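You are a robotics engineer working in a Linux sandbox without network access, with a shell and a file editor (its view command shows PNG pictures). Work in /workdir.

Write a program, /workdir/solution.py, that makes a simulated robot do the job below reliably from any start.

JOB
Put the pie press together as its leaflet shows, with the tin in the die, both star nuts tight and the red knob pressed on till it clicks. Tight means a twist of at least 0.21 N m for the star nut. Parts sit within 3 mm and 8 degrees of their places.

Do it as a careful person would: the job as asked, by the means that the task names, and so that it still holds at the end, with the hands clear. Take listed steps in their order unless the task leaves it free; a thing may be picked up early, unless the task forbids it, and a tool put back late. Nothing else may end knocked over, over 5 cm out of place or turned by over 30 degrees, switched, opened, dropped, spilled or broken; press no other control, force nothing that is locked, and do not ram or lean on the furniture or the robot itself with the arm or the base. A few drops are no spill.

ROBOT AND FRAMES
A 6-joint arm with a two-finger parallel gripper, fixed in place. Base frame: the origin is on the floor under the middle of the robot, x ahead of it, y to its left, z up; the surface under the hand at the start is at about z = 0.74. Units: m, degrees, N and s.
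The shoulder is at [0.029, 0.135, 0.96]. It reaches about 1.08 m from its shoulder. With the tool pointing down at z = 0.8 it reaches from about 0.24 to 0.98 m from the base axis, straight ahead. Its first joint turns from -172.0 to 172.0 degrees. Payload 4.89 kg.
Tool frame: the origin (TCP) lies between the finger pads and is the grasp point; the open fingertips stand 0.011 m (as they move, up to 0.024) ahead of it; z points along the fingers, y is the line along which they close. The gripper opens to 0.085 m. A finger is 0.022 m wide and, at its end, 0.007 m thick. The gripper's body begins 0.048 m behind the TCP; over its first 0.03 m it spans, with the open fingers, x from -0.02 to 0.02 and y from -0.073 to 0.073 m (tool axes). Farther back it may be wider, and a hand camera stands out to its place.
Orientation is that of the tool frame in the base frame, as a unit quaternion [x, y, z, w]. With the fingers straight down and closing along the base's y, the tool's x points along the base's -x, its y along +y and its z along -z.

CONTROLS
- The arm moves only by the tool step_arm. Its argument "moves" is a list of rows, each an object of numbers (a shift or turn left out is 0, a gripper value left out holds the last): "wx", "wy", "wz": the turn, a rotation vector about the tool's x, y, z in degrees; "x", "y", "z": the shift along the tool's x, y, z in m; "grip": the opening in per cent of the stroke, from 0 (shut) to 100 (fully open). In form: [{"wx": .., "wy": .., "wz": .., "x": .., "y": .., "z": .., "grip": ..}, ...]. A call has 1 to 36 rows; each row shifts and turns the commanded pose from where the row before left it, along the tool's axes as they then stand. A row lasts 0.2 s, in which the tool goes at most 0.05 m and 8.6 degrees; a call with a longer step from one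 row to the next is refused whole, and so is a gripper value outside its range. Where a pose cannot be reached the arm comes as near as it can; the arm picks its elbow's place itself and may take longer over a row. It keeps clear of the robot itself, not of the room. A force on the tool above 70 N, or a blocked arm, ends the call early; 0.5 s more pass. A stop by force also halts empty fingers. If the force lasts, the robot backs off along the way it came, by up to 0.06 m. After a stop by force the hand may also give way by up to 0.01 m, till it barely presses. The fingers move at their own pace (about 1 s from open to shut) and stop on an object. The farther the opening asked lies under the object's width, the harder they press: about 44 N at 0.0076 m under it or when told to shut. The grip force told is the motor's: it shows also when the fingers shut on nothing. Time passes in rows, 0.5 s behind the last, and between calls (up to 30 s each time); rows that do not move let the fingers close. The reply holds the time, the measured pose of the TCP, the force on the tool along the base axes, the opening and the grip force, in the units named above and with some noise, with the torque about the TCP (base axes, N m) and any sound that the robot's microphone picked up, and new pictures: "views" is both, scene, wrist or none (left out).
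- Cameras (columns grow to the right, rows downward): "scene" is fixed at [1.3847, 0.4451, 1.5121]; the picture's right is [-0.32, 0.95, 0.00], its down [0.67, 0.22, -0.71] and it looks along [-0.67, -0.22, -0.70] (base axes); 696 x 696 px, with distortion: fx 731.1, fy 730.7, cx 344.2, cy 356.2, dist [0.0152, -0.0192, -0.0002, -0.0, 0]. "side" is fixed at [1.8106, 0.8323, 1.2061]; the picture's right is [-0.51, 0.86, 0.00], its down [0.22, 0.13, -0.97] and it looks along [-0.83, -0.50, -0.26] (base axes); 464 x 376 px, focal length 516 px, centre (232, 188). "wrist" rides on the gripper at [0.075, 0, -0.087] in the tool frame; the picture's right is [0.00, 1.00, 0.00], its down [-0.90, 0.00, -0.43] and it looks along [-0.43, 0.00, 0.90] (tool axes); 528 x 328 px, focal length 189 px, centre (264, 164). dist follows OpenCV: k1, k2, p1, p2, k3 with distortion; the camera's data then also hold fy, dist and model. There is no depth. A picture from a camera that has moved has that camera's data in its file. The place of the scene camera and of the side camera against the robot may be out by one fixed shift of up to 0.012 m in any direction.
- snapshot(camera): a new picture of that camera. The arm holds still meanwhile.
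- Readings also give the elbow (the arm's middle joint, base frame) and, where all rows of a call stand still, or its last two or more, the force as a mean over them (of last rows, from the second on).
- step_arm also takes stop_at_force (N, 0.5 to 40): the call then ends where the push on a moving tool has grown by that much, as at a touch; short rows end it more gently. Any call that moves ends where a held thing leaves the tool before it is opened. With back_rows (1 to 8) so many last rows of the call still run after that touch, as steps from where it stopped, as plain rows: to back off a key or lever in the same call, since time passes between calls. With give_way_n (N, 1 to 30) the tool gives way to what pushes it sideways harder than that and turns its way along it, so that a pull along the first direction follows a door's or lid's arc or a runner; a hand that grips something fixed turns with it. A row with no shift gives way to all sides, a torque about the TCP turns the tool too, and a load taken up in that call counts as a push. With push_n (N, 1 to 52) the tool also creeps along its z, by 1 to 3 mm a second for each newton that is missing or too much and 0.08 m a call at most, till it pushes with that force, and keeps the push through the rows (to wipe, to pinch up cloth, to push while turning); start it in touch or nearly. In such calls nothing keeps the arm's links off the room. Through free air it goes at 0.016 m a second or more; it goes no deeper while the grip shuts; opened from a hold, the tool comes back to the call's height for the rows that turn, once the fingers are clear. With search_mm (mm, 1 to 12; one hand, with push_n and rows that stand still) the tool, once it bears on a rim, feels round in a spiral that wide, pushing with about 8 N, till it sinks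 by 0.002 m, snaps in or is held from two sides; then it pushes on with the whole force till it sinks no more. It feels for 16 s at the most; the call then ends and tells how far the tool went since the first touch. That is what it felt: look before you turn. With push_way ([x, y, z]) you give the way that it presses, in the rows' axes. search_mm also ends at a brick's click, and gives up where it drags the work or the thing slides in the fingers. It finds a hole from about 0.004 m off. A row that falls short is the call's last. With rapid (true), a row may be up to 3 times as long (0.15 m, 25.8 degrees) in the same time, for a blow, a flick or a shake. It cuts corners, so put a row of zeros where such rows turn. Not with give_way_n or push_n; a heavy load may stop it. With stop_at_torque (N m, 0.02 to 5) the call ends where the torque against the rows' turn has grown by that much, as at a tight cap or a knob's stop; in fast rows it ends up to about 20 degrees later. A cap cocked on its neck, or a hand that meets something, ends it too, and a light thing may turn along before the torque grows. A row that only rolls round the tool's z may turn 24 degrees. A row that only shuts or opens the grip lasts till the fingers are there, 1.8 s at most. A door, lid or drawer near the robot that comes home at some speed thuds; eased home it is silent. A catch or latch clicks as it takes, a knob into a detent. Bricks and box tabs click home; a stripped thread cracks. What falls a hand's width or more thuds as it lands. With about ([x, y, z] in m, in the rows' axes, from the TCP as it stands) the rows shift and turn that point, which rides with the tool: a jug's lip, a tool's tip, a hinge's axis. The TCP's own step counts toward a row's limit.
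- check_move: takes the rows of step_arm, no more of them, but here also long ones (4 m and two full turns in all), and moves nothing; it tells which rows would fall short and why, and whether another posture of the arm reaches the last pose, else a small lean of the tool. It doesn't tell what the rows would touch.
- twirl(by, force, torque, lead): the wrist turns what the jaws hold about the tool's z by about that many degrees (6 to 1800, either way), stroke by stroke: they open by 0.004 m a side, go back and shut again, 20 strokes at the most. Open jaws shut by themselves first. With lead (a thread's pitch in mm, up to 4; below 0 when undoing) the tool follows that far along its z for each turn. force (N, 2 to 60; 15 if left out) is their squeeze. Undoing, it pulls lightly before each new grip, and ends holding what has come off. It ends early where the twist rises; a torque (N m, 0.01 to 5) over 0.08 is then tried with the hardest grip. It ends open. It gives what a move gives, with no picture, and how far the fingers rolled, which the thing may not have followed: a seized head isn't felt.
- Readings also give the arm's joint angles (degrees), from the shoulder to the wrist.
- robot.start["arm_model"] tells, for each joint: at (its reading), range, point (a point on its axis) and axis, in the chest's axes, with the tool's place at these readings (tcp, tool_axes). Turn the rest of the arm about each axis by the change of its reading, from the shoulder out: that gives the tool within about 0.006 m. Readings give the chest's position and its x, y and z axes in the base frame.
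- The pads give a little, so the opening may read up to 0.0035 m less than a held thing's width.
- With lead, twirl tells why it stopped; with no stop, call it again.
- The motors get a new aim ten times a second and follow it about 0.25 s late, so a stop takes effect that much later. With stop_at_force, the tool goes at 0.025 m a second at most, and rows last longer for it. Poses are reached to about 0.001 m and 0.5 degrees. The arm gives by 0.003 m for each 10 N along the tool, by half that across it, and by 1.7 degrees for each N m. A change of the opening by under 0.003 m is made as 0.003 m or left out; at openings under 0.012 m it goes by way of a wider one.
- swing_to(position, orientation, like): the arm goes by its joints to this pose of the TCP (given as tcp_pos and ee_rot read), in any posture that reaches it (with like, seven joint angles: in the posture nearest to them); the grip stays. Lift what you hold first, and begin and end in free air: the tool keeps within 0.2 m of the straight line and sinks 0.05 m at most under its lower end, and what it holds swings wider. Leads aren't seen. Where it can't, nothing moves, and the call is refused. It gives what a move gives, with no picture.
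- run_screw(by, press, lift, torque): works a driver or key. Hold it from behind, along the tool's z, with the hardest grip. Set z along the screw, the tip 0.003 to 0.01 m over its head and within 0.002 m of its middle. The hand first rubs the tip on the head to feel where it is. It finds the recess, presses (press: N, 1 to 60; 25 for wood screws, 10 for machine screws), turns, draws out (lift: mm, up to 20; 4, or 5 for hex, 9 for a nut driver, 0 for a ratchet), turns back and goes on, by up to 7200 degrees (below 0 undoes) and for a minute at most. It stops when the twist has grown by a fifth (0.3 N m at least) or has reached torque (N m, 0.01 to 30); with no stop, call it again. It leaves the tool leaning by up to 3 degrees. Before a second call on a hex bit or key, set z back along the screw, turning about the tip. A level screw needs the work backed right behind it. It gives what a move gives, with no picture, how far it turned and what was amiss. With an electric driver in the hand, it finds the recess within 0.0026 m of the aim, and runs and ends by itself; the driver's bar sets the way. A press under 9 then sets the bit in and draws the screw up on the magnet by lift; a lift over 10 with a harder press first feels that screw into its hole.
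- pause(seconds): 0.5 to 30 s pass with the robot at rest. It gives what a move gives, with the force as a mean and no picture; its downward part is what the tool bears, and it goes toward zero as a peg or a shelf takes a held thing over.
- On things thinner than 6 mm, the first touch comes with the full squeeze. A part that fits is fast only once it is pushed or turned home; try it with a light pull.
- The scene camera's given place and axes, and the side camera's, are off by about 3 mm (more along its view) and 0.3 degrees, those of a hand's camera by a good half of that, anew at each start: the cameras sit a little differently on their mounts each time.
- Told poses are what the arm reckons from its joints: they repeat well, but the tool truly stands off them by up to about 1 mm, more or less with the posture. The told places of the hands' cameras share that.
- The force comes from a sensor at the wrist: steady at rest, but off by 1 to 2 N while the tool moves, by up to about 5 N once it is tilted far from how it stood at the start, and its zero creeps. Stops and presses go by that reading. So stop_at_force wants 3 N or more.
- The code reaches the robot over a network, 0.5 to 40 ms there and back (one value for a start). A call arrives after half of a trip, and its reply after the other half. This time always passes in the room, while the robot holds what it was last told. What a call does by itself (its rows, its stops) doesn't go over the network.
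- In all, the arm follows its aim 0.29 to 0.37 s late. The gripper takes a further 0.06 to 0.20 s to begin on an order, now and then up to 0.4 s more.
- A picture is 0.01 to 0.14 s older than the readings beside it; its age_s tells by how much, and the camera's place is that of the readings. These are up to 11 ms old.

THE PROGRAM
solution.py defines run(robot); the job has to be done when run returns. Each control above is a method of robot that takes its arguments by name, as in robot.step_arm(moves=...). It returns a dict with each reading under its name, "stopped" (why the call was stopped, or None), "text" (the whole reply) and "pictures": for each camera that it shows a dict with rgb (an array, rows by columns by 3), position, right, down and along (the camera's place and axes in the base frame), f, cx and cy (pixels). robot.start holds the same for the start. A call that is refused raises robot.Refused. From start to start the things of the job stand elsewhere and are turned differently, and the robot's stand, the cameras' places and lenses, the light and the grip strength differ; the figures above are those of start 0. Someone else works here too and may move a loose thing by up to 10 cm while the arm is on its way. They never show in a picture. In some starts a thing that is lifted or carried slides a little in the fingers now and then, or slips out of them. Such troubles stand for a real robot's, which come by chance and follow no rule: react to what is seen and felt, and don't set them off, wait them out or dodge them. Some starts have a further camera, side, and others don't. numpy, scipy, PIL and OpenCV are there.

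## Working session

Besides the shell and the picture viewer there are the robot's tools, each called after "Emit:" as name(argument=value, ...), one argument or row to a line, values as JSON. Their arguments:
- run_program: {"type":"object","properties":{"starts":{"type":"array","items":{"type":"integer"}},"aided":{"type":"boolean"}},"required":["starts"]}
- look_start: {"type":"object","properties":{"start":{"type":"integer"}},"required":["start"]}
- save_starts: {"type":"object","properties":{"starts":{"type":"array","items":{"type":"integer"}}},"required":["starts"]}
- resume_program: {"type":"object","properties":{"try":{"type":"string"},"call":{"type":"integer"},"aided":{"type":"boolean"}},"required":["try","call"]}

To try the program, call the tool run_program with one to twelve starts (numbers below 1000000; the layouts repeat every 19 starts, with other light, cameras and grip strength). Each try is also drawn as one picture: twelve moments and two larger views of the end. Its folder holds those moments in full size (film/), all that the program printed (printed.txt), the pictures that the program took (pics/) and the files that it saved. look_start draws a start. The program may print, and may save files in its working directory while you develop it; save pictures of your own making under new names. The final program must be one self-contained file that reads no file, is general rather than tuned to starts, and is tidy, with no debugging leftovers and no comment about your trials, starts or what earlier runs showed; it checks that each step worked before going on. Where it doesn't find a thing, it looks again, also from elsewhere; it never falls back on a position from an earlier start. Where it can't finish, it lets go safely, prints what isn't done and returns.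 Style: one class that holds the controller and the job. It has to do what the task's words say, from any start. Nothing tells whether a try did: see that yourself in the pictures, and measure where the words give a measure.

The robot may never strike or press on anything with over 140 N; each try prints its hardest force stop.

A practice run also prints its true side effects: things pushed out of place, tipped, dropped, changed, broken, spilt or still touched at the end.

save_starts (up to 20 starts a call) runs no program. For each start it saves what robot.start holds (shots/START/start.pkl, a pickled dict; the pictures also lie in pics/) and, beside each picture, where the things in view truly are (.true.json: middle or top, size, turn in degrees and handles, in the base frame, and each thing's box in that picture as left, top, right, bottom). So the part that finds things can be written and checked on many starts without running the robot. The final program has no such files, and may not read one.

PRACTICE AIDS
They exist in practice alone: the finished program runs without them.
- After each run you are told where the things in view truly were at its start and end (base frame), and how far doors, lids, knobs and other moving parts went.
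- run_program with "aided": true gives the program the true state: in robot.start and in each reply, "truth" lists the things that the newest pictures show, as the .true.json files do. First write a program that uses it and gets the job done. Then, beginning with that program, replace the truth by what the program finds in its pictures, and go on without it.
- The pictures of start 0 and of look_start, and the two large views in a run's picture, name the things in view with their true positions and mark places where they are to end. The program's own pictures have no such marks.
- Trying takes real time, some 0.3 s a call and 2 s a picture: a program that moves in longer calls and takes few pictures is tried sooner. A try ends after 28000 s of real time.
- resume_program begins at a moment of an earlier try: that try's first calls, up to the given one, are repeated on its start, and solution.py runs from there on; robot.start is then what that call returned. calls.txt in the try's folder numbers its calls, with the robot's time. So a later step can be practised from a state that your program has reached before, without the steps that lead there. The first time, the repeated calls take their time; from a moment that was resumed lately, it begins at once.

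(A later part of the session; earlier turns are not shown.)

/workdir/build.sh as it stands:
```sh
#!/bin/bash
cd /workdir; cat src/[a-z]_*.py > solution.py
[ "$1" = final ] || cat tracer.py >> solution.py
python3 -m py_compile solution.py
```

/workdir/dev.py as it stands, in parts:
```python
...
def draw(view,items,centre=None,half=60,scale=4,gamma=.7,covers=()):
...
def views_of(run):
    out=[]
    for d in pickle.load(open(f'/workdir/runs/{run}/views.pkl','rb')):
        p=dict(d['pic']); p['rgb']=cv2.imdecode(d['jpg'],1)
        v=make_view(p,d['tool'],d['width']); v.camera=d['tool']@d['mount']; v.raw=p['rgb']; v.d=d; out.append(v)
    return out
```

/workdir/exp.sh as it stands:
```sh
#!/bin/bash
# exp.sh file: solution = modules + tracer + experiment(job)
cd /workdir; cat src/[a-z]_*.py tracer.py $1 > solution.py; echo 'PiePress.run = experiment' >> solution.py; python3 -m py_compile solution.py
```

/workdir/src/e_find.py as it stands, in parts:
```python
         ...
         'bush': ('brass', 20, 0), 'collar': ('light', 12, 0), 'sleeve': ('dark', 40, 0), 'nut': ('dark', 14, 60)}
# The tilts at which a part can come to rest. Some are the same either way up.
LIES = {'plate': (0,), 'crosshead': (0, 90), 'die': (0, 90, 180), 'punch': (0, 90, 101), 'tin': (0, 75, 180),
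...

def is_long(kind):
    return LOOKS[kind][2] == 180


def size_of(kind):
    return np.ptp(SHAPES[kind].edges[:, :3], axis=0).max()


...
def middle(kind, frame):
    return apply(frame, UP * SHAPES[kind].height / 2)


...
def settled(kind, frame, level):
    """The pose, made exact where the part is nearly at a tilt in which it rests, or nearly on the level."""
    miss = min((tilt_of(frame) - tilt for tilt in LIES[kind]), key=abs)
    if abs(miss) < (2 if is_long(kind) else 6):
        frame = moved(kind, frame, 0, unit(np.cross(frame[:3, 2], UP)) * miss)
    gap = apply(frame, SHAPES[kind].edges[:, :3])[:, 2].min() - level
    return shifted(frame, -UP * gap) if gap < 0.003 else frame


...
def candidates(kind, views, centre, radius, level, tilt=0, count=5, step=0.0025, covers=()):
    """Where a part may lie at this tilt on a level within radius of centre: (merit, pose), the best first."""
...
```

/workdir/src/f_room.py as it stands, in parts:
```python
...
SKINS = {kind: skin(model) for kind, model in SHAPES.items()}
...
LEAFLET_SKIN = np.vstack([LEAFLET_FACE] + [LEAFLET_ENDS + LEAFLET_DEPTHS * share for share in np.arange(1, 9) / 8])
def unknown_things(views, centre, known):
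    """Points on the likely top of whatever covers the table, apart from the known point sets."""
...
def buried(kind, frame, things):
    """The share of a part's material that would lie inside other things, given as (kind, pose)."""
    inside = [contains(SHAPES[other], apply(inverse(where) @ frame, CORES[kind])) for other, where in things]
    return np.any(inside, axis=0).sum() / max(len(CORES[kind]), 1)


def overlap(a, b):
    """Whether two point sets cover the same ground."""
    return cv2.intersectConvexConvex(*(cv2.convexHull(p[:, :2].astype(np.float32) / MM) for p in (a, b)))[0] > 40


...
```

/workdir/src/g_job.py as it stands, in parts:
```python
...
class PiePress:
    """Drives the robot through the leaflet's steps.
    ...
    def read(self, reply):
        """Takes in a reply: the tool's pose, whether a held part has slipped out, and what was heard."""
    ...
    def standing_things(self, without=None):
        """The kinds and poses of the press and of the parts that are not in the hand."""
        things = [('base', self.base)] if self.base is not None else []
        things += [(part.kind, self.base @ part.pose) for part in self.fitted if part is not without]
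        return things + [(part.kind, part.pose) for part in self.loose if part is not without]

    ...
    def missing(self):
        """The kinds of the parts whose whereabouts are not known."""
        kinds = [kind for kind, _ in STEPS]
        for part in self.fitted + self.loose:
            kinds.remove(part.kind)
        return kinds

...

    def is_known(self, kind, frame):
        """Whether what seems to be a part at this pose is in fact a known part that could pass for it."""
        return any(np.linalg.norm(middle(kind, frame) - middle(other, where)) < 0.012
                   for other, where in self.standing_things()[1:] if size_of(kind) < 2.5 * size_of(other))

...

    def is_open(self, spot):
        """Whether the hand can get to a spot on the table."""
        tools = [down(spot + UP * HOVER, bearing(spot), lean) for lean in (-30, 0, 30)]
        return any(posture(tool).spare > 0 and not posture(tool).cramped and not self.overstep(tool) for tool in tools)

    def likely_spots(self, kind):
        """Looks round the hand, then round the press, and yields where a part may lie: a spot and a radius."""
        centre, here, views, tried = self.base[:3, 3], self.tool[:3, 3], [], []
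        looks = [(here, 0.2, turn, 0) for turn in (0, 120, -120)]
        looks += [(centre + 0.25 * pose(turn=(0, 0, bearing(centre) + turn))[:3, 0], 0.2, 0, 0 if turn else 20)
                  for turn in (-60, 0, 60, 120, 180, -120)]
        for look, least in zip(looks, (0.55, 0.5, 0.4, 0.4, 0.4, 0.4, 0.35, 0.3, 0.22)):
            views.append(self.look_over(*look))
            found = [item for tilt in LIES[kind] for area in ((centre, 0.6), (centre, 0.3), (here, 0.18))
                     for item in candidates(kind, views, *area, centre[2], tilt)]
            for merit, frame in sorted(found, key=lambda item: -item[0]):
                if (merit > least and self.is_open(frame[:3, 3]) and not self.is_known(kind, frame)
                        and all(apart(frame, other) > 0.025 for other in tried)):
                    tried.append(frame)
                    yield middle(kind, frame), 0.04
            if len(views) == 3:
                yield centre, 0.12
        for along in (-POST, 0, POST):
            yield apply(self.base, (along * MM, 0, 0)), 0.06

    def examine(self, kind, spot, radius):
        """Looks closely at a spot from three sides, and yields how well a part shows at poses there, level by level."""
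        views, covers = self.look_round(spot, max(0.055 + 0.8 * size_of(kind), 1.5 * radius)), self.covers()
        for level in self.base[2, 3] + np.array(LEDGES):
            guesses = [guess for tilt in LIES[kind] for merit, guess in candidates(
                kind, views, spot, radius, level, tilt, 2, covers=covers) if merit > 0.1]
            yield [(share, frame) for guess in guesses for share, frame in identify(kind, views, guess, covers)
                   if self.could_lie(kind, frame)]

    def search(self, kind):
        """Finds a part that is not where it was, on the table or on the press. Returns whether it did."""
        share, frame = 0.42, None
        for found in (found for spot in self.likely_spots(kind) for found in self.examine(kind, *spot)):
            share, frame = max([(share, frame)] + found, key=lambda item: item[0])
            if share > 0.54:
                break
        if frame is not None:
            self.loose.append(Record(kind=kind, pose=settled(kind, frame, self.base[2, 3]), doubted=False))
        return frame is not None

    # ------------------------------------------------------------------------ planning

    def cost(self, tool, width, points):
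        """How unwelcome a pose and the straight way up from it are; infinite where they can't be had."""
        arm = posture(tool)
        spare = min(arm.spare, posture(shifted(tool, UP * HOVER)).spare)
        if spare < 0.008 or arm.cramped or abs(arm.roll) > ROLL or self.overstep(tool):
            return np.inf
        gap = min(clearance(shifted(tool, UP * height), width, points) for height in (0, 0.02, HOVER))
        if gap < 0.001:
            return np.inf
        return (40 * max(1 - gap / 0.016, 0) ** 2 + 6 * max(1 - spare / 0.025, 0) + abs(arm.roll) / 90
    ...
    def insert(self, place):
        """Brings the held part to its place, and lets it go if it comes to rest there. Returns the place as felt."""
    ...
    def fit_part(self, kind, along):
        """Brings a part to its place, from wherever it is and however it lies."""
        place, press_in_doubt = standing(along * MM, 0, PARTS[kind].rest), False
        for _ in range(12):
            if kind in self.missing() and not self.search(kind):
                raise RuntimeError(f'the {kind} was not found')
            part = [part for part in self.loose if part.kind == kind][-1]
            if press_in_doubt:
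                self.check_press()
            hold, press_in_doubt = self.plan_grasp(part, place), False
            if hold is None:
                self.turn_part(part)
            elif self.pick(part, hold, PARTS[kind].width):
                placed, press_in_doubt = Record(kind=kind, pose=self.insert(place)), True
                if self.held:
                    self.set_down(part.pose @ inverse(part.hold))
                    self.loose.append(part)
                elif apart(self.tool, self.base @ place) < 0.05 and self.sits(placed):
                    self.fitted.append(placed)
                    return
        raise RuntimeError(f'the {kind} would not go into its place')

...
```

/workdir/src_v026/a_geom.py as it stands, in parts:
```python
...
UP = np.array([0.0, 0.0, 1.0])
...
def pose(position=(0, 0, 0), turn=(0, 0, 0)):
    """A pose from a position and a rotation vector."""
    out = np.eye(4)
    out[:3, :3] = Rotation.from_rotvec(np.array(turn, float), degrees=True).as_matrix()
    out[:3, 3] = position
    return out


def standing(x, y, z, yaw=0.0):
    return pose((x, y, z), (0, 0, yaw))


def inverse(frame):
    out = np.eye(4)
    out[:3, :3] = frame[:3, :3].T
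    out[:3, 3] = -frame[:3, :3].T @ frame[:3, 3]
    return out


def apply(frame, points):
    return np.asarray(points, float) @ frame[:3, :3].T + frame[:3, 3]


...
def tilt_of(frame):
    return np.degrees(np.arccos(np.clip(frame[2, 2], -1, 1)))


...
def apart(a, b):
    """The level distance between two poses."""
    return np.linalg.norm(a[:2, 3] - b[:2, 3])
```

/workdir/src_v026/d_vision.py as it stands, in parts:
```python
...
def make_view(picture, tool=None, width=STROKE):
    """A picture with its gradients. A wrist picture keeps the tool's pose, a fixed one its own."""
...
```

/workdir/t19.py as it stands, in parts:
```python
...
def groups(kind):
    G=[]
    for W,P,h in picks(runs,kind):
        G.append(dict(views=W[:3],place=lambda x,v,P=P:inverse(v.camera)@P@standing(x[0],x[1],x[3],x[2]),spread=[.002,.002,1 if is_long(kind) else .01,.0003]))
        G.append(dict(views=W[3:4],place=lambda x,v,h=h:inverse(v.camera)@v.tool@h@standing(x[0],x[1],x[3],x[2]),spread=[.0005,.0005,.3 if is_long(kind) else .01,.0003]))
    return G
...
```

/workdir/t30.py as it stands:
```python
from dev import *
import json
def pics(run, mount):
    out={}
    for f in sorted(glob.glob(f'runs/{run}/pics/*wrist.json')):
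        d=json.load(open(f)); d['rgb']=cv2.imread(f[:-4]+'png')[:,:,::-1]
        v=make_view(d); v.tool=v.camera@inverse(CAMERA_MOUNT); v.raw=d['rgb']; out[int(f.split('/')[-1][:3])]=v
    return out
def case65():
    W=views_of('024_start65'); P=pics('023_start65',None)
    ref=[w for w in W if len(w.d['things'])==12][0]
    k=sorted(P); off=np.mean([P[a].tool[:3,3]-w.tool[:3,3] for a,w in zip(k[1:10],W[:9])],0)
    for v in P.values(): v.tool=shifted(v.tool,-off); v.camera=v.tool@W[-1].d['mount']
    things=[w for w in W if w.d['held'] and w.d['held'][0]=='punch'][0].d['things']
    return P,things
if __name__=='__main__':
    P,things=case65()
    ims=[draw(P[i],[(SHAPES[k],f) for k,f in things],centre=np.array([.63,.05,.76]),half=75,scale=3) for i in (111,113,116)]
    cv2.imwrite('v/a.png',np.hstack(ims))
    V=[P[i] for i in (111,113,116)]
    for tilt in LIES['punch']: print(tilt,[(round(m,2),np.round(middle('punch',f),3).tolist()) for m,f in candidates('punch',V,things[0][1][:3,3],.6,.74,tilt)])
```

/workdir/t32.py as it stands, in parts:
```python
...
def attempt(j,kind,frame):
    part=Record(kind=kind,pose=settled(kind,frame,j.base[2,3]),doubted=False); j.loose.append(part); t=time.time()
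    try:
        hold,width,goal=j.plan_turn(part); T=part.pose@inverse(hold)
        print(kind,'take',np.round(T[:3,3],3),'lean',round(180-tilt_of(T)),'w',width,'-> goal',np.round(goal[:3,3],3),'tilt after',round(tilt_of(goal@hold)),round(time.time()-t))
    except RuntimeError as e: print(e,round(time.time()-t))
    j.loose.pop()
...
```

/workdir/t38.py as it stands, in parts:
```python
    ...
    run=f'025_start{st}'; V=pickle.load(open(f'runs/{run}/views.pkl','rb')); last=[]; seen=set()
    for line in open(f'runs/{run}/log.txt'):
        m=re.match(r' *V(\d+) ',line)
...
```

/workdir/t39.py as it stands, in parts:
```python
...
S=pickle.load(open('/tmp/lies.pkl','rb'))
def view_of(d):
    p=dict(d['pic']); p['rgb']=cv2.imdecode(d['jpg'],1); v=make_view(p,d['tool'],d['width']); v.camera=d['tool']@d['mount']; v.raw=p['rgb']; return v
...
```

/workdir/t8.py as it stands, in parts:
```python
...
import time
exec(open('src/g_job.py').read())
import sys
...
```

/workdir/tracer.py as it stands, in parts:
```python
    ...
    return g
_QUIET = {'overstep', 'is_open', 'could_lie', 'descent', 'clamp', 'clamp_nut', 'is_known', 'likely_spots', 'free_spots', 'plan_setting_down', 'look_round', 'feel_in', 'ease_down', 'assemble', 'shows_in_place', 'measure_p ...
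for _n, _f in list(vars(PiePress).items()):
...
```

```bash
cd /workdir
python3 - <<'EOF'
import glob,re,numpy as np
right=[];wrong=[]
for f in sorted(glob.glob('runs/028_*/log.txt')):
    ids=[]
    for l in open(f):
        m=re.match(r' *identify (\w+) -> (.*)',l)
        if m: ids+=[(float(a),np.array([float(x),float(y),float(z)])/1000) for a,x,y,z in re.findall(r'\((\S+) <(\S+) (\S+) (\S+) ',m.group(2))]
        m=re.match(r" *TRUTH (\w+) (\[.*\]) found (.*)",l)
        if m:
            T=eval(m.group(2)); F=eval(m.group(3))
            if F and ids:
                c=np.array(eval(F[0])); near=[s for s,p in ids if np.linalg.norm(p-c)<(.07 if m.group(1)=='punch' else .03)]
                ok=any(np.linalg.norm(c-t[0])<.006 for t in T)
                if near: (right if ok else wrong).append((round(max(near),2),m.group(1),f[14:17]))
            elif not F: print('none',f[14:17],m.group(1),sorted([(round(s,2),np.round(p,3).tolist()) for s,p in ids],reverse=True)[:3])
            ids=[]
print(len(right),sorted(right)[:10]); print(wrong)
EOF
cat > t43.py <<'EOF'
import sys; sys.argv=['','src']
exec(open('t39.py').read().split("def one(n)")[0])
PAIRS={'die':['tin','collar'],'tin':['die','punch','nut'],'punch':['tin','die','collar'],'collar':['sleeve','bush','tin'],'bush':['collar','nut'],'knob':['nut']}
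def one(n):
    name,kind,c,tilt,W,things=S[n]; W=[view_of(w) for w in W]; out=[]
    j=PiePress.__new__(PiePress); j.base=things[0][1]; j.fitted=[]; j.loose=[]; j.tool=W[-1].tool; j.look_round=lambda *a:W
    for other in PAIRS.get(kind,[]):
        found=next(j.examine(other,c,.04)); out.append((kind,other,max([0]+[s for s,f in found if np.linalg.norm(middle(other,f)-c)<.06])))
    return out
if __name__=='__main__':
    import collections
    with mp.Pool(2) as p: R=sum(p.map(one,range(len(S)),1),[])
    D=collections.defaultdict(list)
    for a,b,s in R: D[a,b].append(s)
    for k,v in sorted(D.items()): print('real %s as %s'%k,np.round(sorted(v)[::-1][:3],2))
EOF
timeout 550 python3 t43.py
```

```text
real bush as collar [0 0 0]
real bush as nut [0.24 0.24 0.22]
real collar as bush [0 0 0]
real collar as sleeve [0.28 0.25 0.19]
real collar as tin [0.54 0.4  0.25]
real die as collar [0.39 0.37 0.3 ]
real die as tin [0.34 0.34 0.33]
real knob as nut [0.36 0.3  0.27]
real punch as collar [0.67 0.42 0.39]
real punch as die [0.31 0.31 0.3 ]
real punch as tin [0.34 0.31 0.31]
real tin as die [0.26 0.25 0.24]
real tin as nut [0.38 0.31 0.29]
real tin as punch [0.32 0.28 0.23]Traceback (most recent call last):
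  File "<stdin>", line 7, in <module>
ValueError: could not convert string to float: '(0.8616'
```

```bash
cd /workdir && python3 - <<'EOF'
import glob,re,numpy as np
right=[];wrong=[]
for f in sorted(glob.glob('runs/028_*/log.txt')):
    ids=[]
    for l in open(f):
        m=re.match(r' *identify (\w+) -> (.*)',l)
        if m: ids+=[(float(a),np.array([float(x),float(y),float(z)])/1000) for a,x,y,z in re.findall(r'\(([-\d.e]+) <(\S+) (\S+) (\S+) ',m.group(2))]
        m=re.match(r" *TRUTH (\w+) (\[.*\]) found (.*)",l)
        if m:
            T=eval(m.group(2)); F=eval(m.group(3))
            if F and ids:
                c=np.array(eval(F[0])); near=[s for s,p in ids if np.linalg.norm(p-c)<(.07 if m.group(1)=='punch' else .03)]
                ok=any(np.linalg.norm(c-t[0])<.006 for t in T)
                if near: (right if ok else wrong).append((round(max(near),2),m.group(1),f[14:17]))
            elif not F: print('none',f[14:17],m.group(1),sorted([(round(s,2),np.round(p,3).tolist()) for s,p in ids],reverse=True)[:2])
            ids=[]
print(len(right),sorted(right)[:8]); print(wrong)
EOF
```

```text
none 110 bush [(0.68, [0.656, 0.06, 0.748]), (0.67, [0.656, 0.06, 0.748])]
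none 111 die [(0.42, [0.612, 0.114, 0.73]), (0.35, [0.618, 0.127, 0.772])]
none 114 sleeve [(0.78, [0.792, 0.183, 0.8]), (0.78, [0.792, 0.183, 0.8])]
none 117 nut [(0.68, [0.674, 0.057, 0.753]), (0.58, [0.672, 0.058, 0.755])]
none 119 punch [(0.52, [0.788, 0.152, 0.785]), (0.48, [0.772, 0.153, 0.752])]
none 120 knob []
66 [(0.46, 'die', '116'), (0.58, 'die', '116'), (0.6, 'die', '112'), (0.61, 'nut', '120'), (0.62, 'die', '112'), (0.63, 'die', '116'), (0.63, 'die', '117'), (0.63, 'tin', '114')]
[(0.49, 'die', '111'), (0.81, 'collar', '113'), (0.48, 'nut', '115'), (0.66, 'nut', '116'), (0.66, 'die', '117'), (0.65, 'die', '117'), (0.8, 'collar', '120'), (0.82, 'collar', '120')]
```

```bash
cd /workdir && grep -h "TRUTH collar" runs/028_start113/log.txt runs/028_start120/log.txt | cut -c1-120; grep -h "TRUTH nut" runs/028_start116/log.txt | cut -c1-150;  grep -h "TRUTH die" runs/028_start117/log.txt runs/028_start111/log.txt | cut -c1-120; python3 - <<'EOF'
s=open('src/g_job.py').read()
old=s[s.index("    def is_known(self"):s.index("    def is_open(")]
new='''    def in_the_way(self, kind, clear):
        """The things that rule out a part where they stand. One that shows clearly may have knocked others aside."""
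        things = self.standing_things()
        firm = len(things) - len(self.loose)
        return things[:firm] + [thing for thing in things[firm:] if thing[0] == kind or not clear]

    def is_known(self, kind, frame, clear):
        """Whether what seems to be a part at this pose is in fact a part that is known."""
        return any(np.linalg.norm(middle(kind, frame) - middle(*thing)) < 0.012
                   for thing in self.in_the_way(kind, clear)[1:])

    def could_lie(self, kind, frame, clear):
        """Whether there is room for a part at this pose, above the table and outside the things that are known."""
        return (apply(frame, SKINS[kind])[:, 2].min() > self.base[2, 3] - 0.0025
                and buried(kind, frame, self.in_the_way(kind, clear)) < 0.05 and not self.is_known(kind, frame, clear))

'''
s=s.replace(old,new)
s=s.replace("""                if (merit > least and self.is_open(frame[:3, 3]) and not self.is_known(kind, frame)
""","""                if (merit > least and self.is_open(frame[:3, 3]) and not self.is_known(kind, frame, merit > 0.45)
""")
s=s.replace("if self.could_lie(kind, frame)]","if self.could_lie(kind, frame, share > 0.56)]")
s=s.replace('''        return frame is not None

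    # ------------------------------------------------------------------------ planning''','''        return frame is not None

    def recover(self, kind):
        """Finds a missing part, and looks again for the loose parts that stood where it now lies."""
        if not self.search(kind):
            raise RuntimeError(f'the {kind} was not found')
        ground = apply(self.loose[-1].pose, SKINS[kind])
        for part in [part for part in self.loose[:-1] if overlap(apply(part.pose, SKINS[part.kind]), ground)]:
            self.loose = [other for other in self.loose if other is not part]
            if not self.search(part.kind):
                self.loose.insert(0, part)

    # ------------------------------------------------------------------------ planning''')
s=s.replace("""            if kind in self.missing() and not self.search(kind):
                raise RuntimeError(f'the {kind} was not found')
""","""            if kind in self.missing():
                self.recover(kind)
""")
open('src/g_job.py','w').write(s)
EOF
sed -i "s/'is_open', /'is_open', 'in_the_way', /" tracer.py; awk 'length>120{print FILENAME": "FNR}' src/*.py; grep -n "size_of" src/*.py
cat > t44.py <<'EOF'
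from dev import *
import re
def view_of(d):
    p=dict(d['pic']); p['rgb']=cv2.imdecode(d['jpg'],1); v=make_view(p,d['tool'],d['width']); v.camera=d['tool']@d['mount']; v.raw=p['rgb']; v.d=d; return v
def load(run):
    T=open(f'runs/{run}/log.txt').read(); n=int(re.findall(r'V(\d+) ',T[T.rindex('INJECT'):])[0]); V=pickle.load(open(f'runs/{run}/views.pkl','rb'))
    return V,n,T
if __name__=='__main__':
    V,n,T=load('028_start119'); W=[view_of(d) for d in V[n:n+9]]; c=np.array([.565,.145,.782])
    cv2.imwrite('v/a.png',np.hstack([draw(w,[],centre=c,half=70,scale=2,gamma=1) for w in W[:6]]))
    print([np.round(w.tool[:3,3],2).tolist() for w in W[:7]])
    for tilt in (0,62,90,101):
        print(tilt,[(round(m,2),np.round(middle('punch',f),3).tolist()) for m,f in candidates('punch',W[1:4],c,.18,.7397,tilt)[:2]])
    print(re.findall(r'examine punch (.*)',T))
EOF
python3 t44.py
```

```text
 TRUTH collar [] found ('[0.513, 0.2034, 0.7455]', 0)
 TRUTH collar [] found ('[0.6038, 0.3053, 0.7459]', 0)
 TRUTH collar [] found ('[0.5901, 0.2998, 0.7459]', 0)
 TRUTH nut [] found ('[0.622, -0.07109, 0.7479]', 180)
 TRUTH nut [([0.693, -0.02, 0.756], 90), ([0.454, 0.156, 0.748], 0)] found ('[0.6928, -0.0204, 0.7553]', 90)
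 TRUTH nut [([0.853, 0.015, 0.748], 0), ([0.454, 0.156, 0.748], 0)] found ('[0.853, 0.01455, 0.7479]', 0)
 TRUTH nut [([0.725, 0.114, 0.877], 0), ([0.453, 0.156, 0.748], 0)] found ('[0.4531, 0.1563, 0.7479]', 0)
 TRUTH die [([0.912, 0.039, 0.77], 90)] found ('[0.9118, 0.03971, 0.7693]', 90)
 TRUTH die [([0.755, 0.205, 0.77], 90)] found ('[0.7551, 0.2054, 0.7693]', 90)
 TRUTH die [] found ('[0.6359, 0.1857, 0.7577]', 180)
 TRUTH die [] found ('[0.6362, 0.1859, 0.7577]', 180)
 TRUTH die [([0.753, 0.206, 0.77], 90)] found ('[0.7528, 0.2061, 0.7693]', 90)
 TRUTH die [([0.754, 0.208, 0.758], 0)] found ('[0.7538, 0.208, 0.7571]', 0)
 TRUTH die [([0.737, 0.189, 0.758], 180)] found ('[0.5206, -0.1009, 0.8702]', 90)
 TRUTH die [([0.737, 0.189, 0.758], 180)] found None
src/e_find.py:16:def size_of(kind):
src/g_job.py:317:        views, covers = self.look_round(spot, max(0.055 + 0.8 * size_of(kind), 1.5 * radius)), self.covers()
[[0.5, 0.14, 1.05], [0.5, 0.14, 0.94], [0.5, 0.14, 0.94], [0.5, 0.14, 0.94], [0.77, -0.08, 0.89], [0.77, -0.08, 0.89], [0.77, -0.08, 0.93]]
0 [(np.float64(0.2), [0.534, 0.143, 0.802]), (np.float64(0.13), [0.638, 0.154, 0.802])]
62 [(np.float64(0.49), [0.566, 0.146, 0.784]), (np.float64(0.15), [0.606, 0.15, 0.784])]
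90 [(np.float64(0.26), [0.565, 0.147, 0.761]), (np.float64(0.15), [0.546, 0.102, 0.761])]
101 [(np.float64(0.24), [0.56, 0.147, 0.756]), (np.float64(0.15), [0.552, 0.107, 0.756])]
['[0.7655, -0.08112, 0.7615] 0.04', '[0.7002, 0.1561, 0.7399] 0.12', '[0.5823, -0.1136, 0.7615] 0.04', '[0.5721, -0.08732, 0.7615] 0.04', '[0.5736, 0.1469, 0.7615] 0.04', '[0.8175, -0.1058, 0.7561] 0.04', '[0.6282, 0.1587, 0.7399] 0.06', '[0.7002, 0.1561, 0.7399] 0.06', '[0.7721, 0.1534, 0.7399] 0.06']
```

View /workdir/v/a.png

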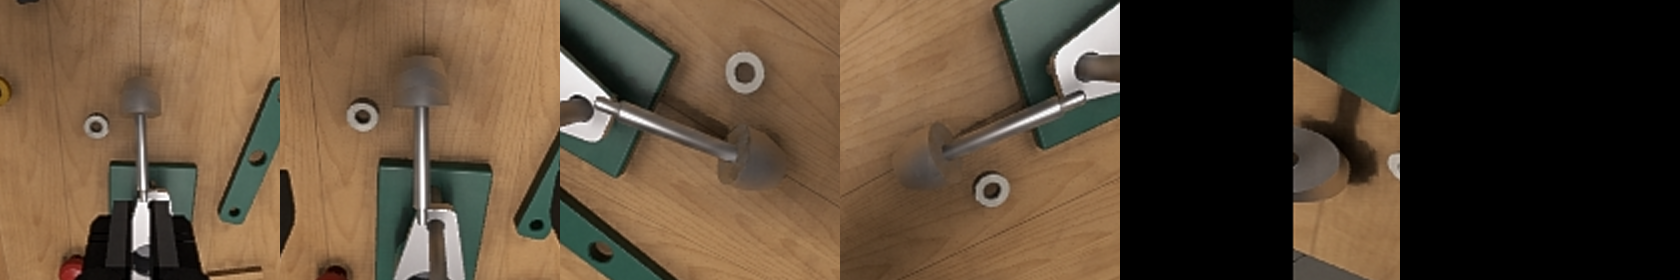

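```bash
cd /workdir && python3 - <<'EOF'
s=open('src/e_find.py').read()
old=s[s.index("# The tilts at which"):s.index("def is_long")]
new="""# The tilts at which a part can come to rest. Some are the same either way up, and the punch may lean on something.
LIES = {'plate': (0,), 'crosshead': (0, 90), 'die': (0, 90, 180), 'punch': (0, 62, 76, 90, 101), 'tin': (0, 75, 180),
        'knob': (0, 64, 90, 180), 'bush': (0, 63, 90, 180), 'collar': (0, 90), 'sleeve': (0, 90), 'nut': (0, 90, 180)}


"""
s=s.replace(old,new).replace("if abs(miss) < (2 if is_long(kind) else 6):","if abs(miss) < (2 if size_of(kind) > 0.1 else 6):")
open('src/e_find.py','w').write(s)
EOF
awk 'length>120{print FILENAME": "FNR}' src/*.py
cat > t45.py <<'EOF'
from t44 import *
from t32 import attempt
import sys
for run,kind,c,fix in (('028_start119','punch',(.565,.145,.782),{}),('028_start110','bush',(.665,.065,.752),{'knob':(.702,.051)}),('028_start111','die',(.737,.189,.758),{}),('028_start112','plate',(.778,.269,.744),{'sleeve':(.84,.308)})):
    V,n,T=load(run); c=np.array(c); things=V[n+1]['things']
    j=PiePress.__new__(PiePress); j.base=things[0][1]; j.held=None; j.bumps=[]
    x,y,z,yaw=map(float,re.search(r'find_leaflet +-> <(\S+) (\S+) (\S+) y(\S+)',T).groups()); j.leaflet=standing(x/1000,y/1000,z/1000,yaw)
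    j.fitted=[Record(kind=k,pose=inverse(j.base)@f) for k,f in things[1:] if apart(f,j.base)<.08]
    j.loose=[Record(kind=k,pose=f,doubted=False) for k,f in things[1:] if apart(f,j.base)>=.08]
    first=[v for v in V if len(v['things'])>=12][0]['things']
    j.unknown=np.vstack([unknown_things([view_of(d) for d in V[:9]],j.base[:3,3],[apply(f,SKINS[k]) for k,f in first]+[apply(j.leaflet,LEAFLET_SKIN)])]+[apply(f,SKINS[k])-UP*.012 for k,f in first if k=='plate'])
    j.bench=[f[:2,3] for k,f in first[1:]]+list(apply(j.base,SKINS['base'])[::50,:2])
    i=min(range(n+1,len(V)-2),key=lambda i: sum(np.linalg.norm(V[i+k]['tool'][:3,3]-c) for k in range(3)))
    W=[view_of(d) for d in V[i:i+3]]; j.tool=W[-1].tool; j.look_round=lambda *a:W
    found=next(j.examine(kind,c,.04)); share,F=max(found,key=lambda r:r[0],default=(0,None))
    print(run,kind,np.round(W[0].tool[:3,3],2),round(share,2),F is not None and (np.round(middle(kind,F),3),round(tilt_of(F))))
    if F is None: continue
    print(' overlapped',[p.kind for p in j.loose if overlap(apply(p.pose,SKINS[p.kind]),apply(F,SKINS[kind]))])
    for k,xy in fix.items():
        p=min((p for p in j.loose if p.kind==k),key=lambda p:np.linalg.norm(p.pose[:2,3]-xy)); p.pose=standing(*xy,p.pose[2,3],0)
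    attempt(j,kind,F)
EOF
python3 t45.py
```

```text
028_start119 punch [0.57 0.15 0.89] 0.59 (array([0.566, 0.146, 0.782]), 62)
 overlapped []
punch take [0.538 0.145 0.782] lean 10 w 0.0432 -> goal [0.924 0.036 0.782] tilt after 12 1
028_start110 bush [0.66 0.06 0.84] 0.69 (array([0.665, 0.064, 0.753]), 63)
 overlapped ['knob']
bush take [0.653 0.063 0.775] lean 31 w 0.0219 -> goal [0.567 0.055 0.779] tilt after 90 1
028_start111 die [0.62 0.2  0.86] 0.62 (array([0.737, 0.189, 0.758]), 180)
 overlapped ['bush']
die take [0.743 0.198 0.764] lean 45 w 0.0596 -> goal [0.816 0.179 0.783] tilt after 100 11
028_start112 plate [0.74 0.17 0.88] 0.81 (array([0.778, 0.269, 0.744]), 0)
 overlapped ['sleeve']
the plate lies where the hand cannot take it 1
```

```bash
cd /workdir && timeout 500 python3 t39.py src | awk '{printf "%s; ", $0}'; echo; ./exp.sh x6.py
```

```text
bush 0 80/32 81/34 75/39 85/34 83/33; bush 63 68/37 71/34; bush 90 67/34 67/33; bush 180 72/40 80/43; collar 0 81/27 80/0 80/27 81/31 71/30; collar 90 70/24 70/33; crosshead 0 76/44; crosshead 90 78/0; die 0 79/48 83/36 85/39 81/49 83/52 79/50; die 7 77/43; die 90 62/22; die 168 68/41; die 176 62/29; die 180 68/28 67/23 67/27; knob 0 82/37 82/42 82/39 84/35 74/38 76/37 82/42 79/42 81/40 83/40; knob 62 76/43 75/42; knob 65 72/35 76/37 76/40; knob 90 74/37 67/42 77/39 70/38; knob 154 0/43!72.64; knob 180 75/47 75/47; plate 0 77/35 75/39; plate 19 63/39; plate 167 69/44; punch 0 76/26 75/24 71/22 68/26 74/25 79/27; punch 88 53/38; punch 90 52/44 57/34 58/34 62/33 59/38 59/30 54/37 62/36 53/35; tin 0 71/31 69/33 75/37; tin 73 57/32; tin 180 76/25; 
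```

Emit:
run_program(
  starts=[110,111,119,121,122,123],
  aided=true,
)

```text
start 110: the program ran to its end; ended at 1755 s after 729 calls; force stops 0; side effects: none; picture: runs/029_start110/film.png
truly, at the start (base frame, m): pie press base middle [0.686, 0.171, 0.81], turned 175.0 degrees; bottom die middle [0.912, 0.231, 0.758], turned 136.0 degrees; party pie tin middle [0.961, 0.097, 0.751], turned 22.0 degrees; crimping plate middle [0.821, 0.347, 0.756], turned 166.0 degrees; top punch middle [0.532, 0.215, 0.802], turned -54.0 degrees; crosshead middle [0.576, 0.346, 0.748], turned 177.0 degrees; guide bush middle [0.493, 0.04, 0.751], turned 60.0 degrees; stop collar middle [0.76, 0.005, 0.746], turned 103.0 degrees; spacer sleeve middle [0.831, 0.234, 0.761], turned -68.0 degrees; spacer sleeve middle [0.84, 0.157, 0.761], turned 31.0 degrees; star nut middle [0.501, 0.132, 0.748], turned 38.0 degrees; star nut middle [0.603, 0.264, 0.748], turned 81.0 degrees; palm knob middle [0.687, 0.063, 0.757], turned 123.0 degrees; pie press leaflet middle [0.729, -0.139, 0.873], turned 176.0 degrees
truly, at the end (base frame, m): pie press base middle [0.686, 0.171, 0.81], turned 175.0 degrees; bottom die middle [0.687, 0.17, 0.777], turned 176.0 degrees; party pie tin middle [0.687, 0.17, 0.784], turned 12.0 degrees; crimping plate middle [0.687, 0.17, 0.799], turned 175.0 degrees; top punch middle [0.687, 0.171, 0.837], turned -59.0 degrees; crosshead middle [0.687, 0.171, 0.854], turned 175.0 degrees; guide bush middle [0.686, 0.171, 0.861], turned 12.0 degrees; stop collar middle [0.687, 0.171, 0.878], turned -176.0 degrees; spacer sleeve middle [0.758, 0.165, 0.824], turned -97.0 degrees; spacer sleeve middle [0.615, 0.176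, 0.824], turned 101.0 degrees; star nut middle [0.758, 0.165, 0.877], turned 85.0 degrees; star nut middle [0.615, 0.177, 0.877], turned 160.0 degrees; palm knob middle [0.686, 0.171, 0.905], turned 134.0 degrees; plate rest middle [0.821, 0.347, 0.746], turned 166.0 degrees; pie press leaflet middle [0.729, -0.139, 0.873], turned 176.0 degrees; white pastry box lid flap middle [1.012, 0.235, 0.741], turned to -0.0 degrees (shut 90.0, open 0.0)
truly, parts that move: white pastry box lid flap turns from 90 (shut) to 0 (open) degrees: 0 at the start, 0 to 0 on the way, -0 at the end; white pastry box lid turns from 90 (shut) to 0 (open) degrees: 0 at the start, 0 to 0 on the way, 0 at the end; white pastry box left lid wing turns from 90 (shut) to 0 (open) degrees: 0 at the start, 0 to 0 on the way, 0 at the end; white pastry box right lid wing turns from 90 (shut) to 0 (open) degrees: 0 at the start, 0 to 0 on the way, -0 at the end

start 111: the program ran to its end; ended at 1476 s after 559 calls; force stops 0; side effects: press collar on the floor; picture: runs/029_start111/film.png
truly, at the start (base frame, m): pie press base middle [0.616, 0.123, 0.81], turned -92.0 degrees; bottom die middle [0.842, 0.155, 0.758], turned -103.0 degrees; party pie tin middle [0.764, -0.012, 0.751], turned -18.0 degrees; crimping plate middle [0.723, 0.308, 0.756], turned -178.0 degrees; top punch middle [0.584, -0.04, 0.802], turned -65.0 degrees; crosshead middle [0.524, 0.286, 0.748], turned 166.0 degrees; guide bush middle [0.73, 0.187, 0.751], turned 24.0 degrees; stop collar middle [0.469, 0.084, 0.746], turned 38.0 degrees; spacer sleeve middle [0.95, -0.051, 0.761], turned 101.0 degrees; spacer sleeve middle [0.756, 0.131, 0.761], turned -93.0 degrees; star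 nut middle [0.504, 0.186, 0.748], turned -25.0 degrees; star nut middle [0.442, -0.021, 0.748], turned 30.0 degrees; palm knob middle [0.807, 0.081, 0.757], turned 90.0 degrees
truly, at the end (base frame, m): pie press base middle [0.616, 0.123, 0.81], turned -92.0 degrees; bottom die middle [0.617, 0.124, 0.777], turned 117.0 degrees; party pie tin middle [0.617, 0.123, 0.784], turned 39.0 degrees; crimping plate middle [0.617, 0.124, 0.799], turned -92.0 degrees; top punch middle [0.617, 0.123, 0.837], turned -52.0 degrees; crosshead middle [0.617, 0.123, 0.854], turned -92.0 degrees; guide bush middle [0.617, 0.124, 0.861], turned 34.0 degrees; stop collar middle [0.189, 0.237, 0.006], turned -58.0 degrees; spacer sleeve middle [0.619, 0.196, 0.824], turned 112.0 degrees; spacer sleeve middle [0.614, 0.052, 0.824], turned -46.0 degrees; star nut middle [0.614, 0.051, 0.877], turned -32.0 degrees; star nut middle [0.618, 0.195, 0.877], turned 58.0 degrees; palm knob middle [0.808, 0.08, 0.757], turned 89.0 degrees; plate rest middle [0.723, 0.308, 0.746], turned -178.0 degrees; pie press leaflet middle [0.684, -0.193, 0.873], turned 176.0 degrees; white pastry box lid flap middle [1.012, 0.185, 0.741], turned to 0.0 degrees (shut 90.0, open 0.0)
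truly, parts that move: white pastry box lid flap turns from 90 (shut) to 0 (open) degrees: 0 at the start, 0 to 0 on the way, 0 at the end; white pastry box lid turns from 90 (shut) to 0 (open) degrees: 0 at the start, 0 to 0 on the way, 0 at the end; white pastry box left lid wing turns from 90 (shut) to 0 (open) degrees: 0 at the start, 0 to 0 on the way, 0 at the end; white pastry box right lid wing turns from 90 (shut) to 0 (open) degrees: 0 at the start, 0 to 0 on the way, 0 at the end

start 119: the program ran to its end; ended at 1032 s after 442 calls; force stops 0; side effects: none; picture: runs/029_start119/film.png
truly, at the start (base frame, m): pie press base middle [0.7, 0.156, 0.81], turned 178.0 degrees; bottom die middle [0.977, -0.04, 0.758], turned 63.0 degrees; party pie tin middle [0.874, -0.014, 0.751], turned 19.0 degrees; crimping plate middle [0.814, 0.275, 0.756], turned -172.0 degrees; top punch middle [0.502, 0.143, 0.802], turned 174.0 degrees; crosshead middle [0.597, 0.275, 0.748], turned -15.0 degrees; guide bush middle [0.52, -0.002, 0.751], turned 163.0 degrees; stop collar middle [0.561, 0.097, 0.746], turned 15.0 degrees; spacer sleeve middle [0.919, 0.2, 0.761], turned 8.0 degrees; spacer sleeve middle [0.879, 0.151, 0.761], turned -159.0 degrees; star nut middle [0.468, -0.052, 0.748], turned -85.0 degrees; star nut middle [0.424, 0.039, 0.748], turned 38.0 degrees; palm knob middle [0.752, 0.061, 0.757], turned 6.0 degrees
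truly, at the end (base frame, m): pie press base middle [0.699, 0.156, 0.81], turned 178.0 degrees; bottom die middle [0.699, 0.156, 0.777], turned 106.0 degrees; party pie tin middle [0.699, 0.156, 0.784], turned 32.0 degrees; crimping plate middle [0.7, 0.156, 0.799], turned 178.0 degrees; top punch middle [0.699, 0.156, 0.837], turned 54.0 degrees; crosshead middle [0.699, 0.156, 0.854], turned -2.0 degrees; guide bush middle [0.699, 0.156, 0.861], turned 89.0 degrees; stop collar middle [0.699, 0.156, 0.878], turned -16.0 degrees; spacer sleeve middle [0.772, 0.153, 0.824], turned -104.0 degrees; spacer sleeve middle [0.628, 0.159, 0.824], turned 170.0 degrees; star nut middle [0.628, 0.158, 0.877], turned -62.0 degrees; star nut middle [0.771, 0.153, 0.877], turned -62.0 degrees; palm knob middle [0.699, 0.156, 0.905], turned -86.0 degrees; plate rest middle [0.814, 0.275, 0.746], turned -172.0 degrees; pie press leaflet middle [0.741, -0.192, 0.873], turned 180.0 degrees; white pastry box lid flap middle [1.012, 0.185, 0.741], turned to 0.0 degrees (shut 90.0, open 0.0)
truly, parts that move: white pastry box lid flap turns from 90 (shut) to 0 (open) degrees: 0 at the start, 0 to 0 on the way, 0 at the end; white pastry box lid turns from 90 (shut) to 0 (open) degrees: 0 at the start, 0 to 0 on the way, 0 at the end; white pastry box left lid wing turns from 90 (shut) to 0 (open) degrees: 0 at the start, 0 to 0 on the way, 0 at the end; white pastry box right lid wing turns from 90 (shut) to 0 (open) degrees: 0 at the start, 0 to 0 on the way, 0 at the end

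start 121: the program ran to its end; ended at 1224 s after 488 calls; force stops 0; side effects: press knob on the floor; picture: runs/029_start121/film.png
truly, at the start (base frame, m): pie press base middle [0.477, -0.617, 0.81], turned -11.0 degrees; bottom die middle [0.615, -0.756, 0.758], turned -154.0 degrees; party pie tin middle [0.654, -0.659, 0.751], turned 73.0 degrees; crimping plate middle [0.668, -0.467, 0.756], turned 167.0 degrees; top punch middle [0.255, -0.78, 0.802], turned -13.0 degrees; crosshead middle [0.307, -0.471, 0.748], turned -179.0 degrees; guide bush middle [0.277, -0.538, 0.751], turned 146.0 degrees; stop collar middle [0.528, -0.478, 0.746], turned 179.0 degrees; spacer sleeve middle [0.812, -0.713, 0.761], turned -17.0 degrees; spacer sleeve middle [0.704, -0.57, 0.761], turned -97.0 degrees; star nut middle [0.326, -0.747, 0.748], turned 61.0 degrees; star nut middle [0.529, -0.765, 0.748], turned -55.0 degrees; palm knob middle [0.256, -0.684, 0.757], turned 63.0 degrees
truly, at the end (base frame, m): pie press base middle [0.477, -0.616, 0.81], turned -12.0 degrees; bottom die middle [0.477, -0.616, 0.777], turned 117.0 degrees; party pie tin middle [0.477, -0.617, 0.784], turned 59.0 degrees; crimping plate middle [0.477, -0.616, 0.799], turned 169.0 degrees; top punch middle [0.477, -0.616, 0.837], turned 11.0 degrees; crosshead middle [0.477, -0.616, 0.854], turned -12.0 degrees; guide bush middle [0.477, -0.616, 0.861], turned -145.0 degrees; stop collar middle [0.477, -0.616, 0.878], turned 120.0 degrees; spacer sleeve middle [0.406, -0.601, 0.824], turned -53.0 degrees; spacer sleeve middle [0.547, -0.63, 0.824], turned -95.0 degrees; star nut middle [0.547, -0.63, 0.877], turned 79.0 degrees; star nut middle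 [0.406, -0.601, 0.877], turned -87.0 degrees; palm knob middle [0.156, -0.673, 0.017], turned 107.0 degrees; plate rest middle [0.668, -0.468, 0.746], turned 167.0 degrees; pie press leaflet middle [0.546, -0.955, 0.873], turned -177.0 degrees; white pastry box lid flap middle [0.812, -0.565, 0.741], turned to 0.0 degrees (shut 90.0, open 0.0)
truly, parts that move: white pastry box lid flap turns from 90 (shut) to 0 (open) degrees: 0 at the start, 0 to 0 on the way, 0 at the end; white pastry box left lid wing turns from 90 (shut) to 0 (open) degrees: 0 at the start, 0 to 0 on the way, 0 at the end; white pastry box right lid wing turns from 90 (shut) to 0 (open) degrees: 0 at the start, 0 to 0 on the way, 0 at the end; white pastry box lid turns from 90 (shut) to 0 (open) degrees: 0 at the start, 0 to 0 on the way, 0 at the end

start 122: the program ran to its end; ended at 785 s after 290 calls; force stops 0; side effects: press crosshead on the floor; press plate was dropped, not set down; press crosshead was dropped, not set down; picture: runs/029_start122/film.png
truly, at the start (base frame, m): pie press base middle [0.713, 0.184, 0.81], turned -177.0 degrees; bottom die middle [0.999, 0.014, 0.758], turned 155.0 degrees; party pie tin middle [0.885, 0.218, 0.751], turned -158.0 degrees; crimping plate middle [0.796, 0.346, 0.756], turned -169.0 degrees; top punch middle [0.703, 0.022, 0.802], turned 3.0 degrees; crosshead middle [0.544, 0.374, 0.748], turned 171.0 degrees; guide bush middle [0.464, 0.089, 0.751], turned -57.0 degrees; stop collar middle [0.558, 0.195, 0.746], turned 84.0 degrees; spacer sleeve middle [0.559, 0.079, 0.761], turned 46.0 degrees; spacer sleeve middle [0.787, 0.068, 0.761], turned 135.0 degrees; star nut middle [0.439, 0.289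, 0.748], turned -87.0 degrees; star nut middle [0.552, 0.012, 0.748], turned 146.0 degrees; palm knob middle [0.726, 0.085, 0.757], turned -73.0 degrees; pie press leaflet middle [0.653, -0.141, 0.873], turned -175.0 degrees
truly, at the end (base frame, m): 
truly, parts that move: white pastry box lid flap turns from 90 (shut) to 0 (open) degrees: 0 at the start, 0 to 0 on the way, 0 at the end; white pastry box lid turns from 90 (shut) to 0 (open) degrees: 0 at the start, 0 to 0 on the way, 0 at the end; white pastry box left lid wing turns from 90 (shut) to 0 (open) degrees: 0 at the start, 0 to 0 on the way, 0 at the end; white pastry box right lid wing turns from 90 (shut) to 0 (open) degrees: 0 at the start, 0 to 0 on the way, 0 at the end

start 123: the program ran to its end; ended at 1228 s after 508 calls; force stops 0; side effects: none; picture: runs/029_start123/film.png
truly, at the start (base frame, m): pie press base middle [0.63, 0.075, 0.81], turned 180.0 degrees; bottom die middle [0.797, 0.017, 0.758], turned 149.0 degrees; party pie tin middle [0.904, -0.012, 0.751], turned 155.0 degrees; crimping plate middle [0.768, 0.244, 0.756], turned 176.0 degrees; top punch middle [0.484, 0.15, 0.802], turned -177.0 degrees; crosshead middle [0.509, 0.245, 0.748], turned 179.0 degrees; guide bush middle [0.563, 0.295, 0.751], turned 179.0 degrees; stop collar middle [0.523, -0.03, 0.746], turned -112.0 degrees; spacer sleeve middle [0.783, 0.096, 0.761], turned 57.0 degrees; spacer sleeve middle [0.905, 0.072, 0.761], turned 37.0 degrees; star nut middle [0.457, -0.034, 0.748], turned -103.0 degrees; star nut middle [0.387, -0.094, 0.748], turned -95.0 degrees; palm knob middle [0.566, 0.172, 0.757], turned 129.0 degrees; pie press leaflet middle [0.609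, -0.233, 0.873], turned 178.0 degrees
truly, at the end (base frame, m): pie press base middle [0.63, 0.075, 0.81], turned 180.0 degrees; bottom die middle [0.63, 0.074, 0.777], turned 104.0 degrees; party pie tin middle [0.702, 0.041, 0.77], turned 170.0 degrees; crimping plate middle [0.631, 0.075, 0.799], turned -180.0 degrees; top punch middle [0.631, 0.075, 0.835], turned -90.0 degrees; crosshead middle [0.63, 0.075, 0.854], turned 180.0 degrees; guide bush middle [0.631, 0.075, 0.861], turned 176.0 degrees; stop collar middle [0.63, 0.075, 0.878], turned 155.0 degrees; spacer sleeve middle [0.558, 0.075, 0.824], turned -162.0 degrees; spacer sleeve middle [0.702, 0.075, 0.824], turned 36.0 degrees; star nut middle [0.558, 0.075, 0.877], turned -90.0 degrees; star nut middle [0.702, 0.075, 0.877], turned -72.0 degrees; palm knob middle [0.631, 0.075, 0.903], turned -156.0 degrees; plate rest middle [0.768, 0.244, 0.746], turned 176.0 degrees; pie press leaflet middle [0.609, -0.233, 0.873], turned 178.0 degrees; white pastry box lid flap middle [0.962, 0.135, 0.741], turned to 0.0 degrees (shut 90.0, open 0.0)
truly, parts that move: white pastry box lid flap turns from 90 (shut) to 0 (open) degrees: 0 at the start, 0 to 0 on the way, 0 at the end; white pastry box lid turns from 90 (shut) to 0 (open) degrees: 0 at the start, 0 to 0 on the way, 0 at the end; white pastry box left lid wing turns from 90 (shut) to 0 (open) degrees: 0 at the start, 0 to 0 on the way, 0 at the end; white pastry box right lid wing turns from 90 (shut) to 0 (open) degrees: 0 at the start, 0 to 0 on the way, 0 at the end
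```

```bash
cd /workdir && ./build.sh final
for s in 110 111 119 121 122 123; do echo "$s drops=$(grep -c 'INJECT\|left the tool' runs/029_start$s/log.txt) $(grep -h '^ *RESULT' runs/029_start$s/log.txt | cut -c1-100)"; done; awk '/^fit_part tin/,/^fit_part plate/' runs/029_start123/log.txt | grep -v candidates | cut -c1-160 | tail -28
```

```text
110 drops=5 RESULT ok
111 drops=5 RESULT ERR the collar lies where the hand cannot take it at 10
119 drops=5 RESULT ok
121 drops=5 RESULT ERR the knob was not found at 11
122 drops=3 RESULT ERR the crosshead lies where the hand cannot take it at 6
123 drops=6 RESULT ok
 = <0.0 0.0 35.9 h-0.0 l0.0>
 pick tin <0.0 0.0 35.9 h-0.0 l0.0> 0.0505
  travel <904.9 -12.5 836.1 h-0.0 l0.0> 0.0625
   #55 t172 st17 <905.0 -12.6 835.3 h0.1 l0.3> F(-0.3 0.2 0.0) M(-0.05 -0.04 -0.01) w62.4 g0 
  V22 #56 <904.9 -12.5 835.5 h0.0 l0.2> 
  refine tin -> (<903.6 -11.4 740.2 y-0.0 t0.0> 0.737 144)
  #57 t174 st1 <903.5 -10.8 827.9 h0.1 l0.3> F(-0.3 -0.4 0.0) M(0.06 -0.04 0.01) w62.4 g0 
  #58 t177 st13,force=5 <903.5 -10.8 775.3 h0.1 l0.3> F(0.0 0.1 0.1) M(-0.04 0.00 0.01) w62.4 g0 
  V23 #59 <903.5 -10.8 775.5 h0.0 l0.2> 
  refine tin -> (<904.4 -11.7 740.2 y-0.0 t0.0> 0.74 196)
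  #60 t179 st1 <903.5 -10.7 775.8 h0.1 l0.3> F(0.2 0.1 0.2) M(-0.04 0.05 0.01) w50.3 g35 
  V24 #61 <903.5 -10.7 775.8 h0.0 l0.2> 
  refine tin -> (<904.4 -10.6 740.2 y-0.0 t0.0> 0.7636 186)
  #62 t182 st6 <903.3 -10.8 835.8 h0.1 l0.3> F(-0.7 -0.1 -1.0) M(-0.01 -0.09 -0.03) w50.3 g35 
 = True
 insert <0.0 0.0 33.7 y0.0 t0.0>
  travel <629.3 74.9 946.8 h-0.0 l0.0>
  #63 t185 st11 <720.4 46.9 946.5 h0.1 l0.2> F(-0.4 -0.2 -0.5) M(0.02 -0.06 -0.01) w50.3 g35 
  INJECT DROP tin
  #64 t186 st3 <628.8 75.9 946.2 h-0.0 l0.4> F(0.1 -0.3 0.3) M(0.04 0.02 -0.01) w62.7 g0 heard: thud
  #65 t187 st1 <629.8 75.4 946.3 h-0.0 l0.4> F(-0.2 -0.4 -0.1) M(0.07 -0.04 -0.03) w44.9 g0 
  V25 #66 <629.8 75.4 946.2 h0.0 l0.4> 
 = <0.0 0.0 33.7 y0.0 t0.0>
 sits tin
  V26 #67 <629.8 75.4 946.2 h0.0 l0.4> 
  fit  -> ([0.00178, 4e-05, -0.00011, -0.00104] 0.6126 144)
 = True
fit_part plate 0
```

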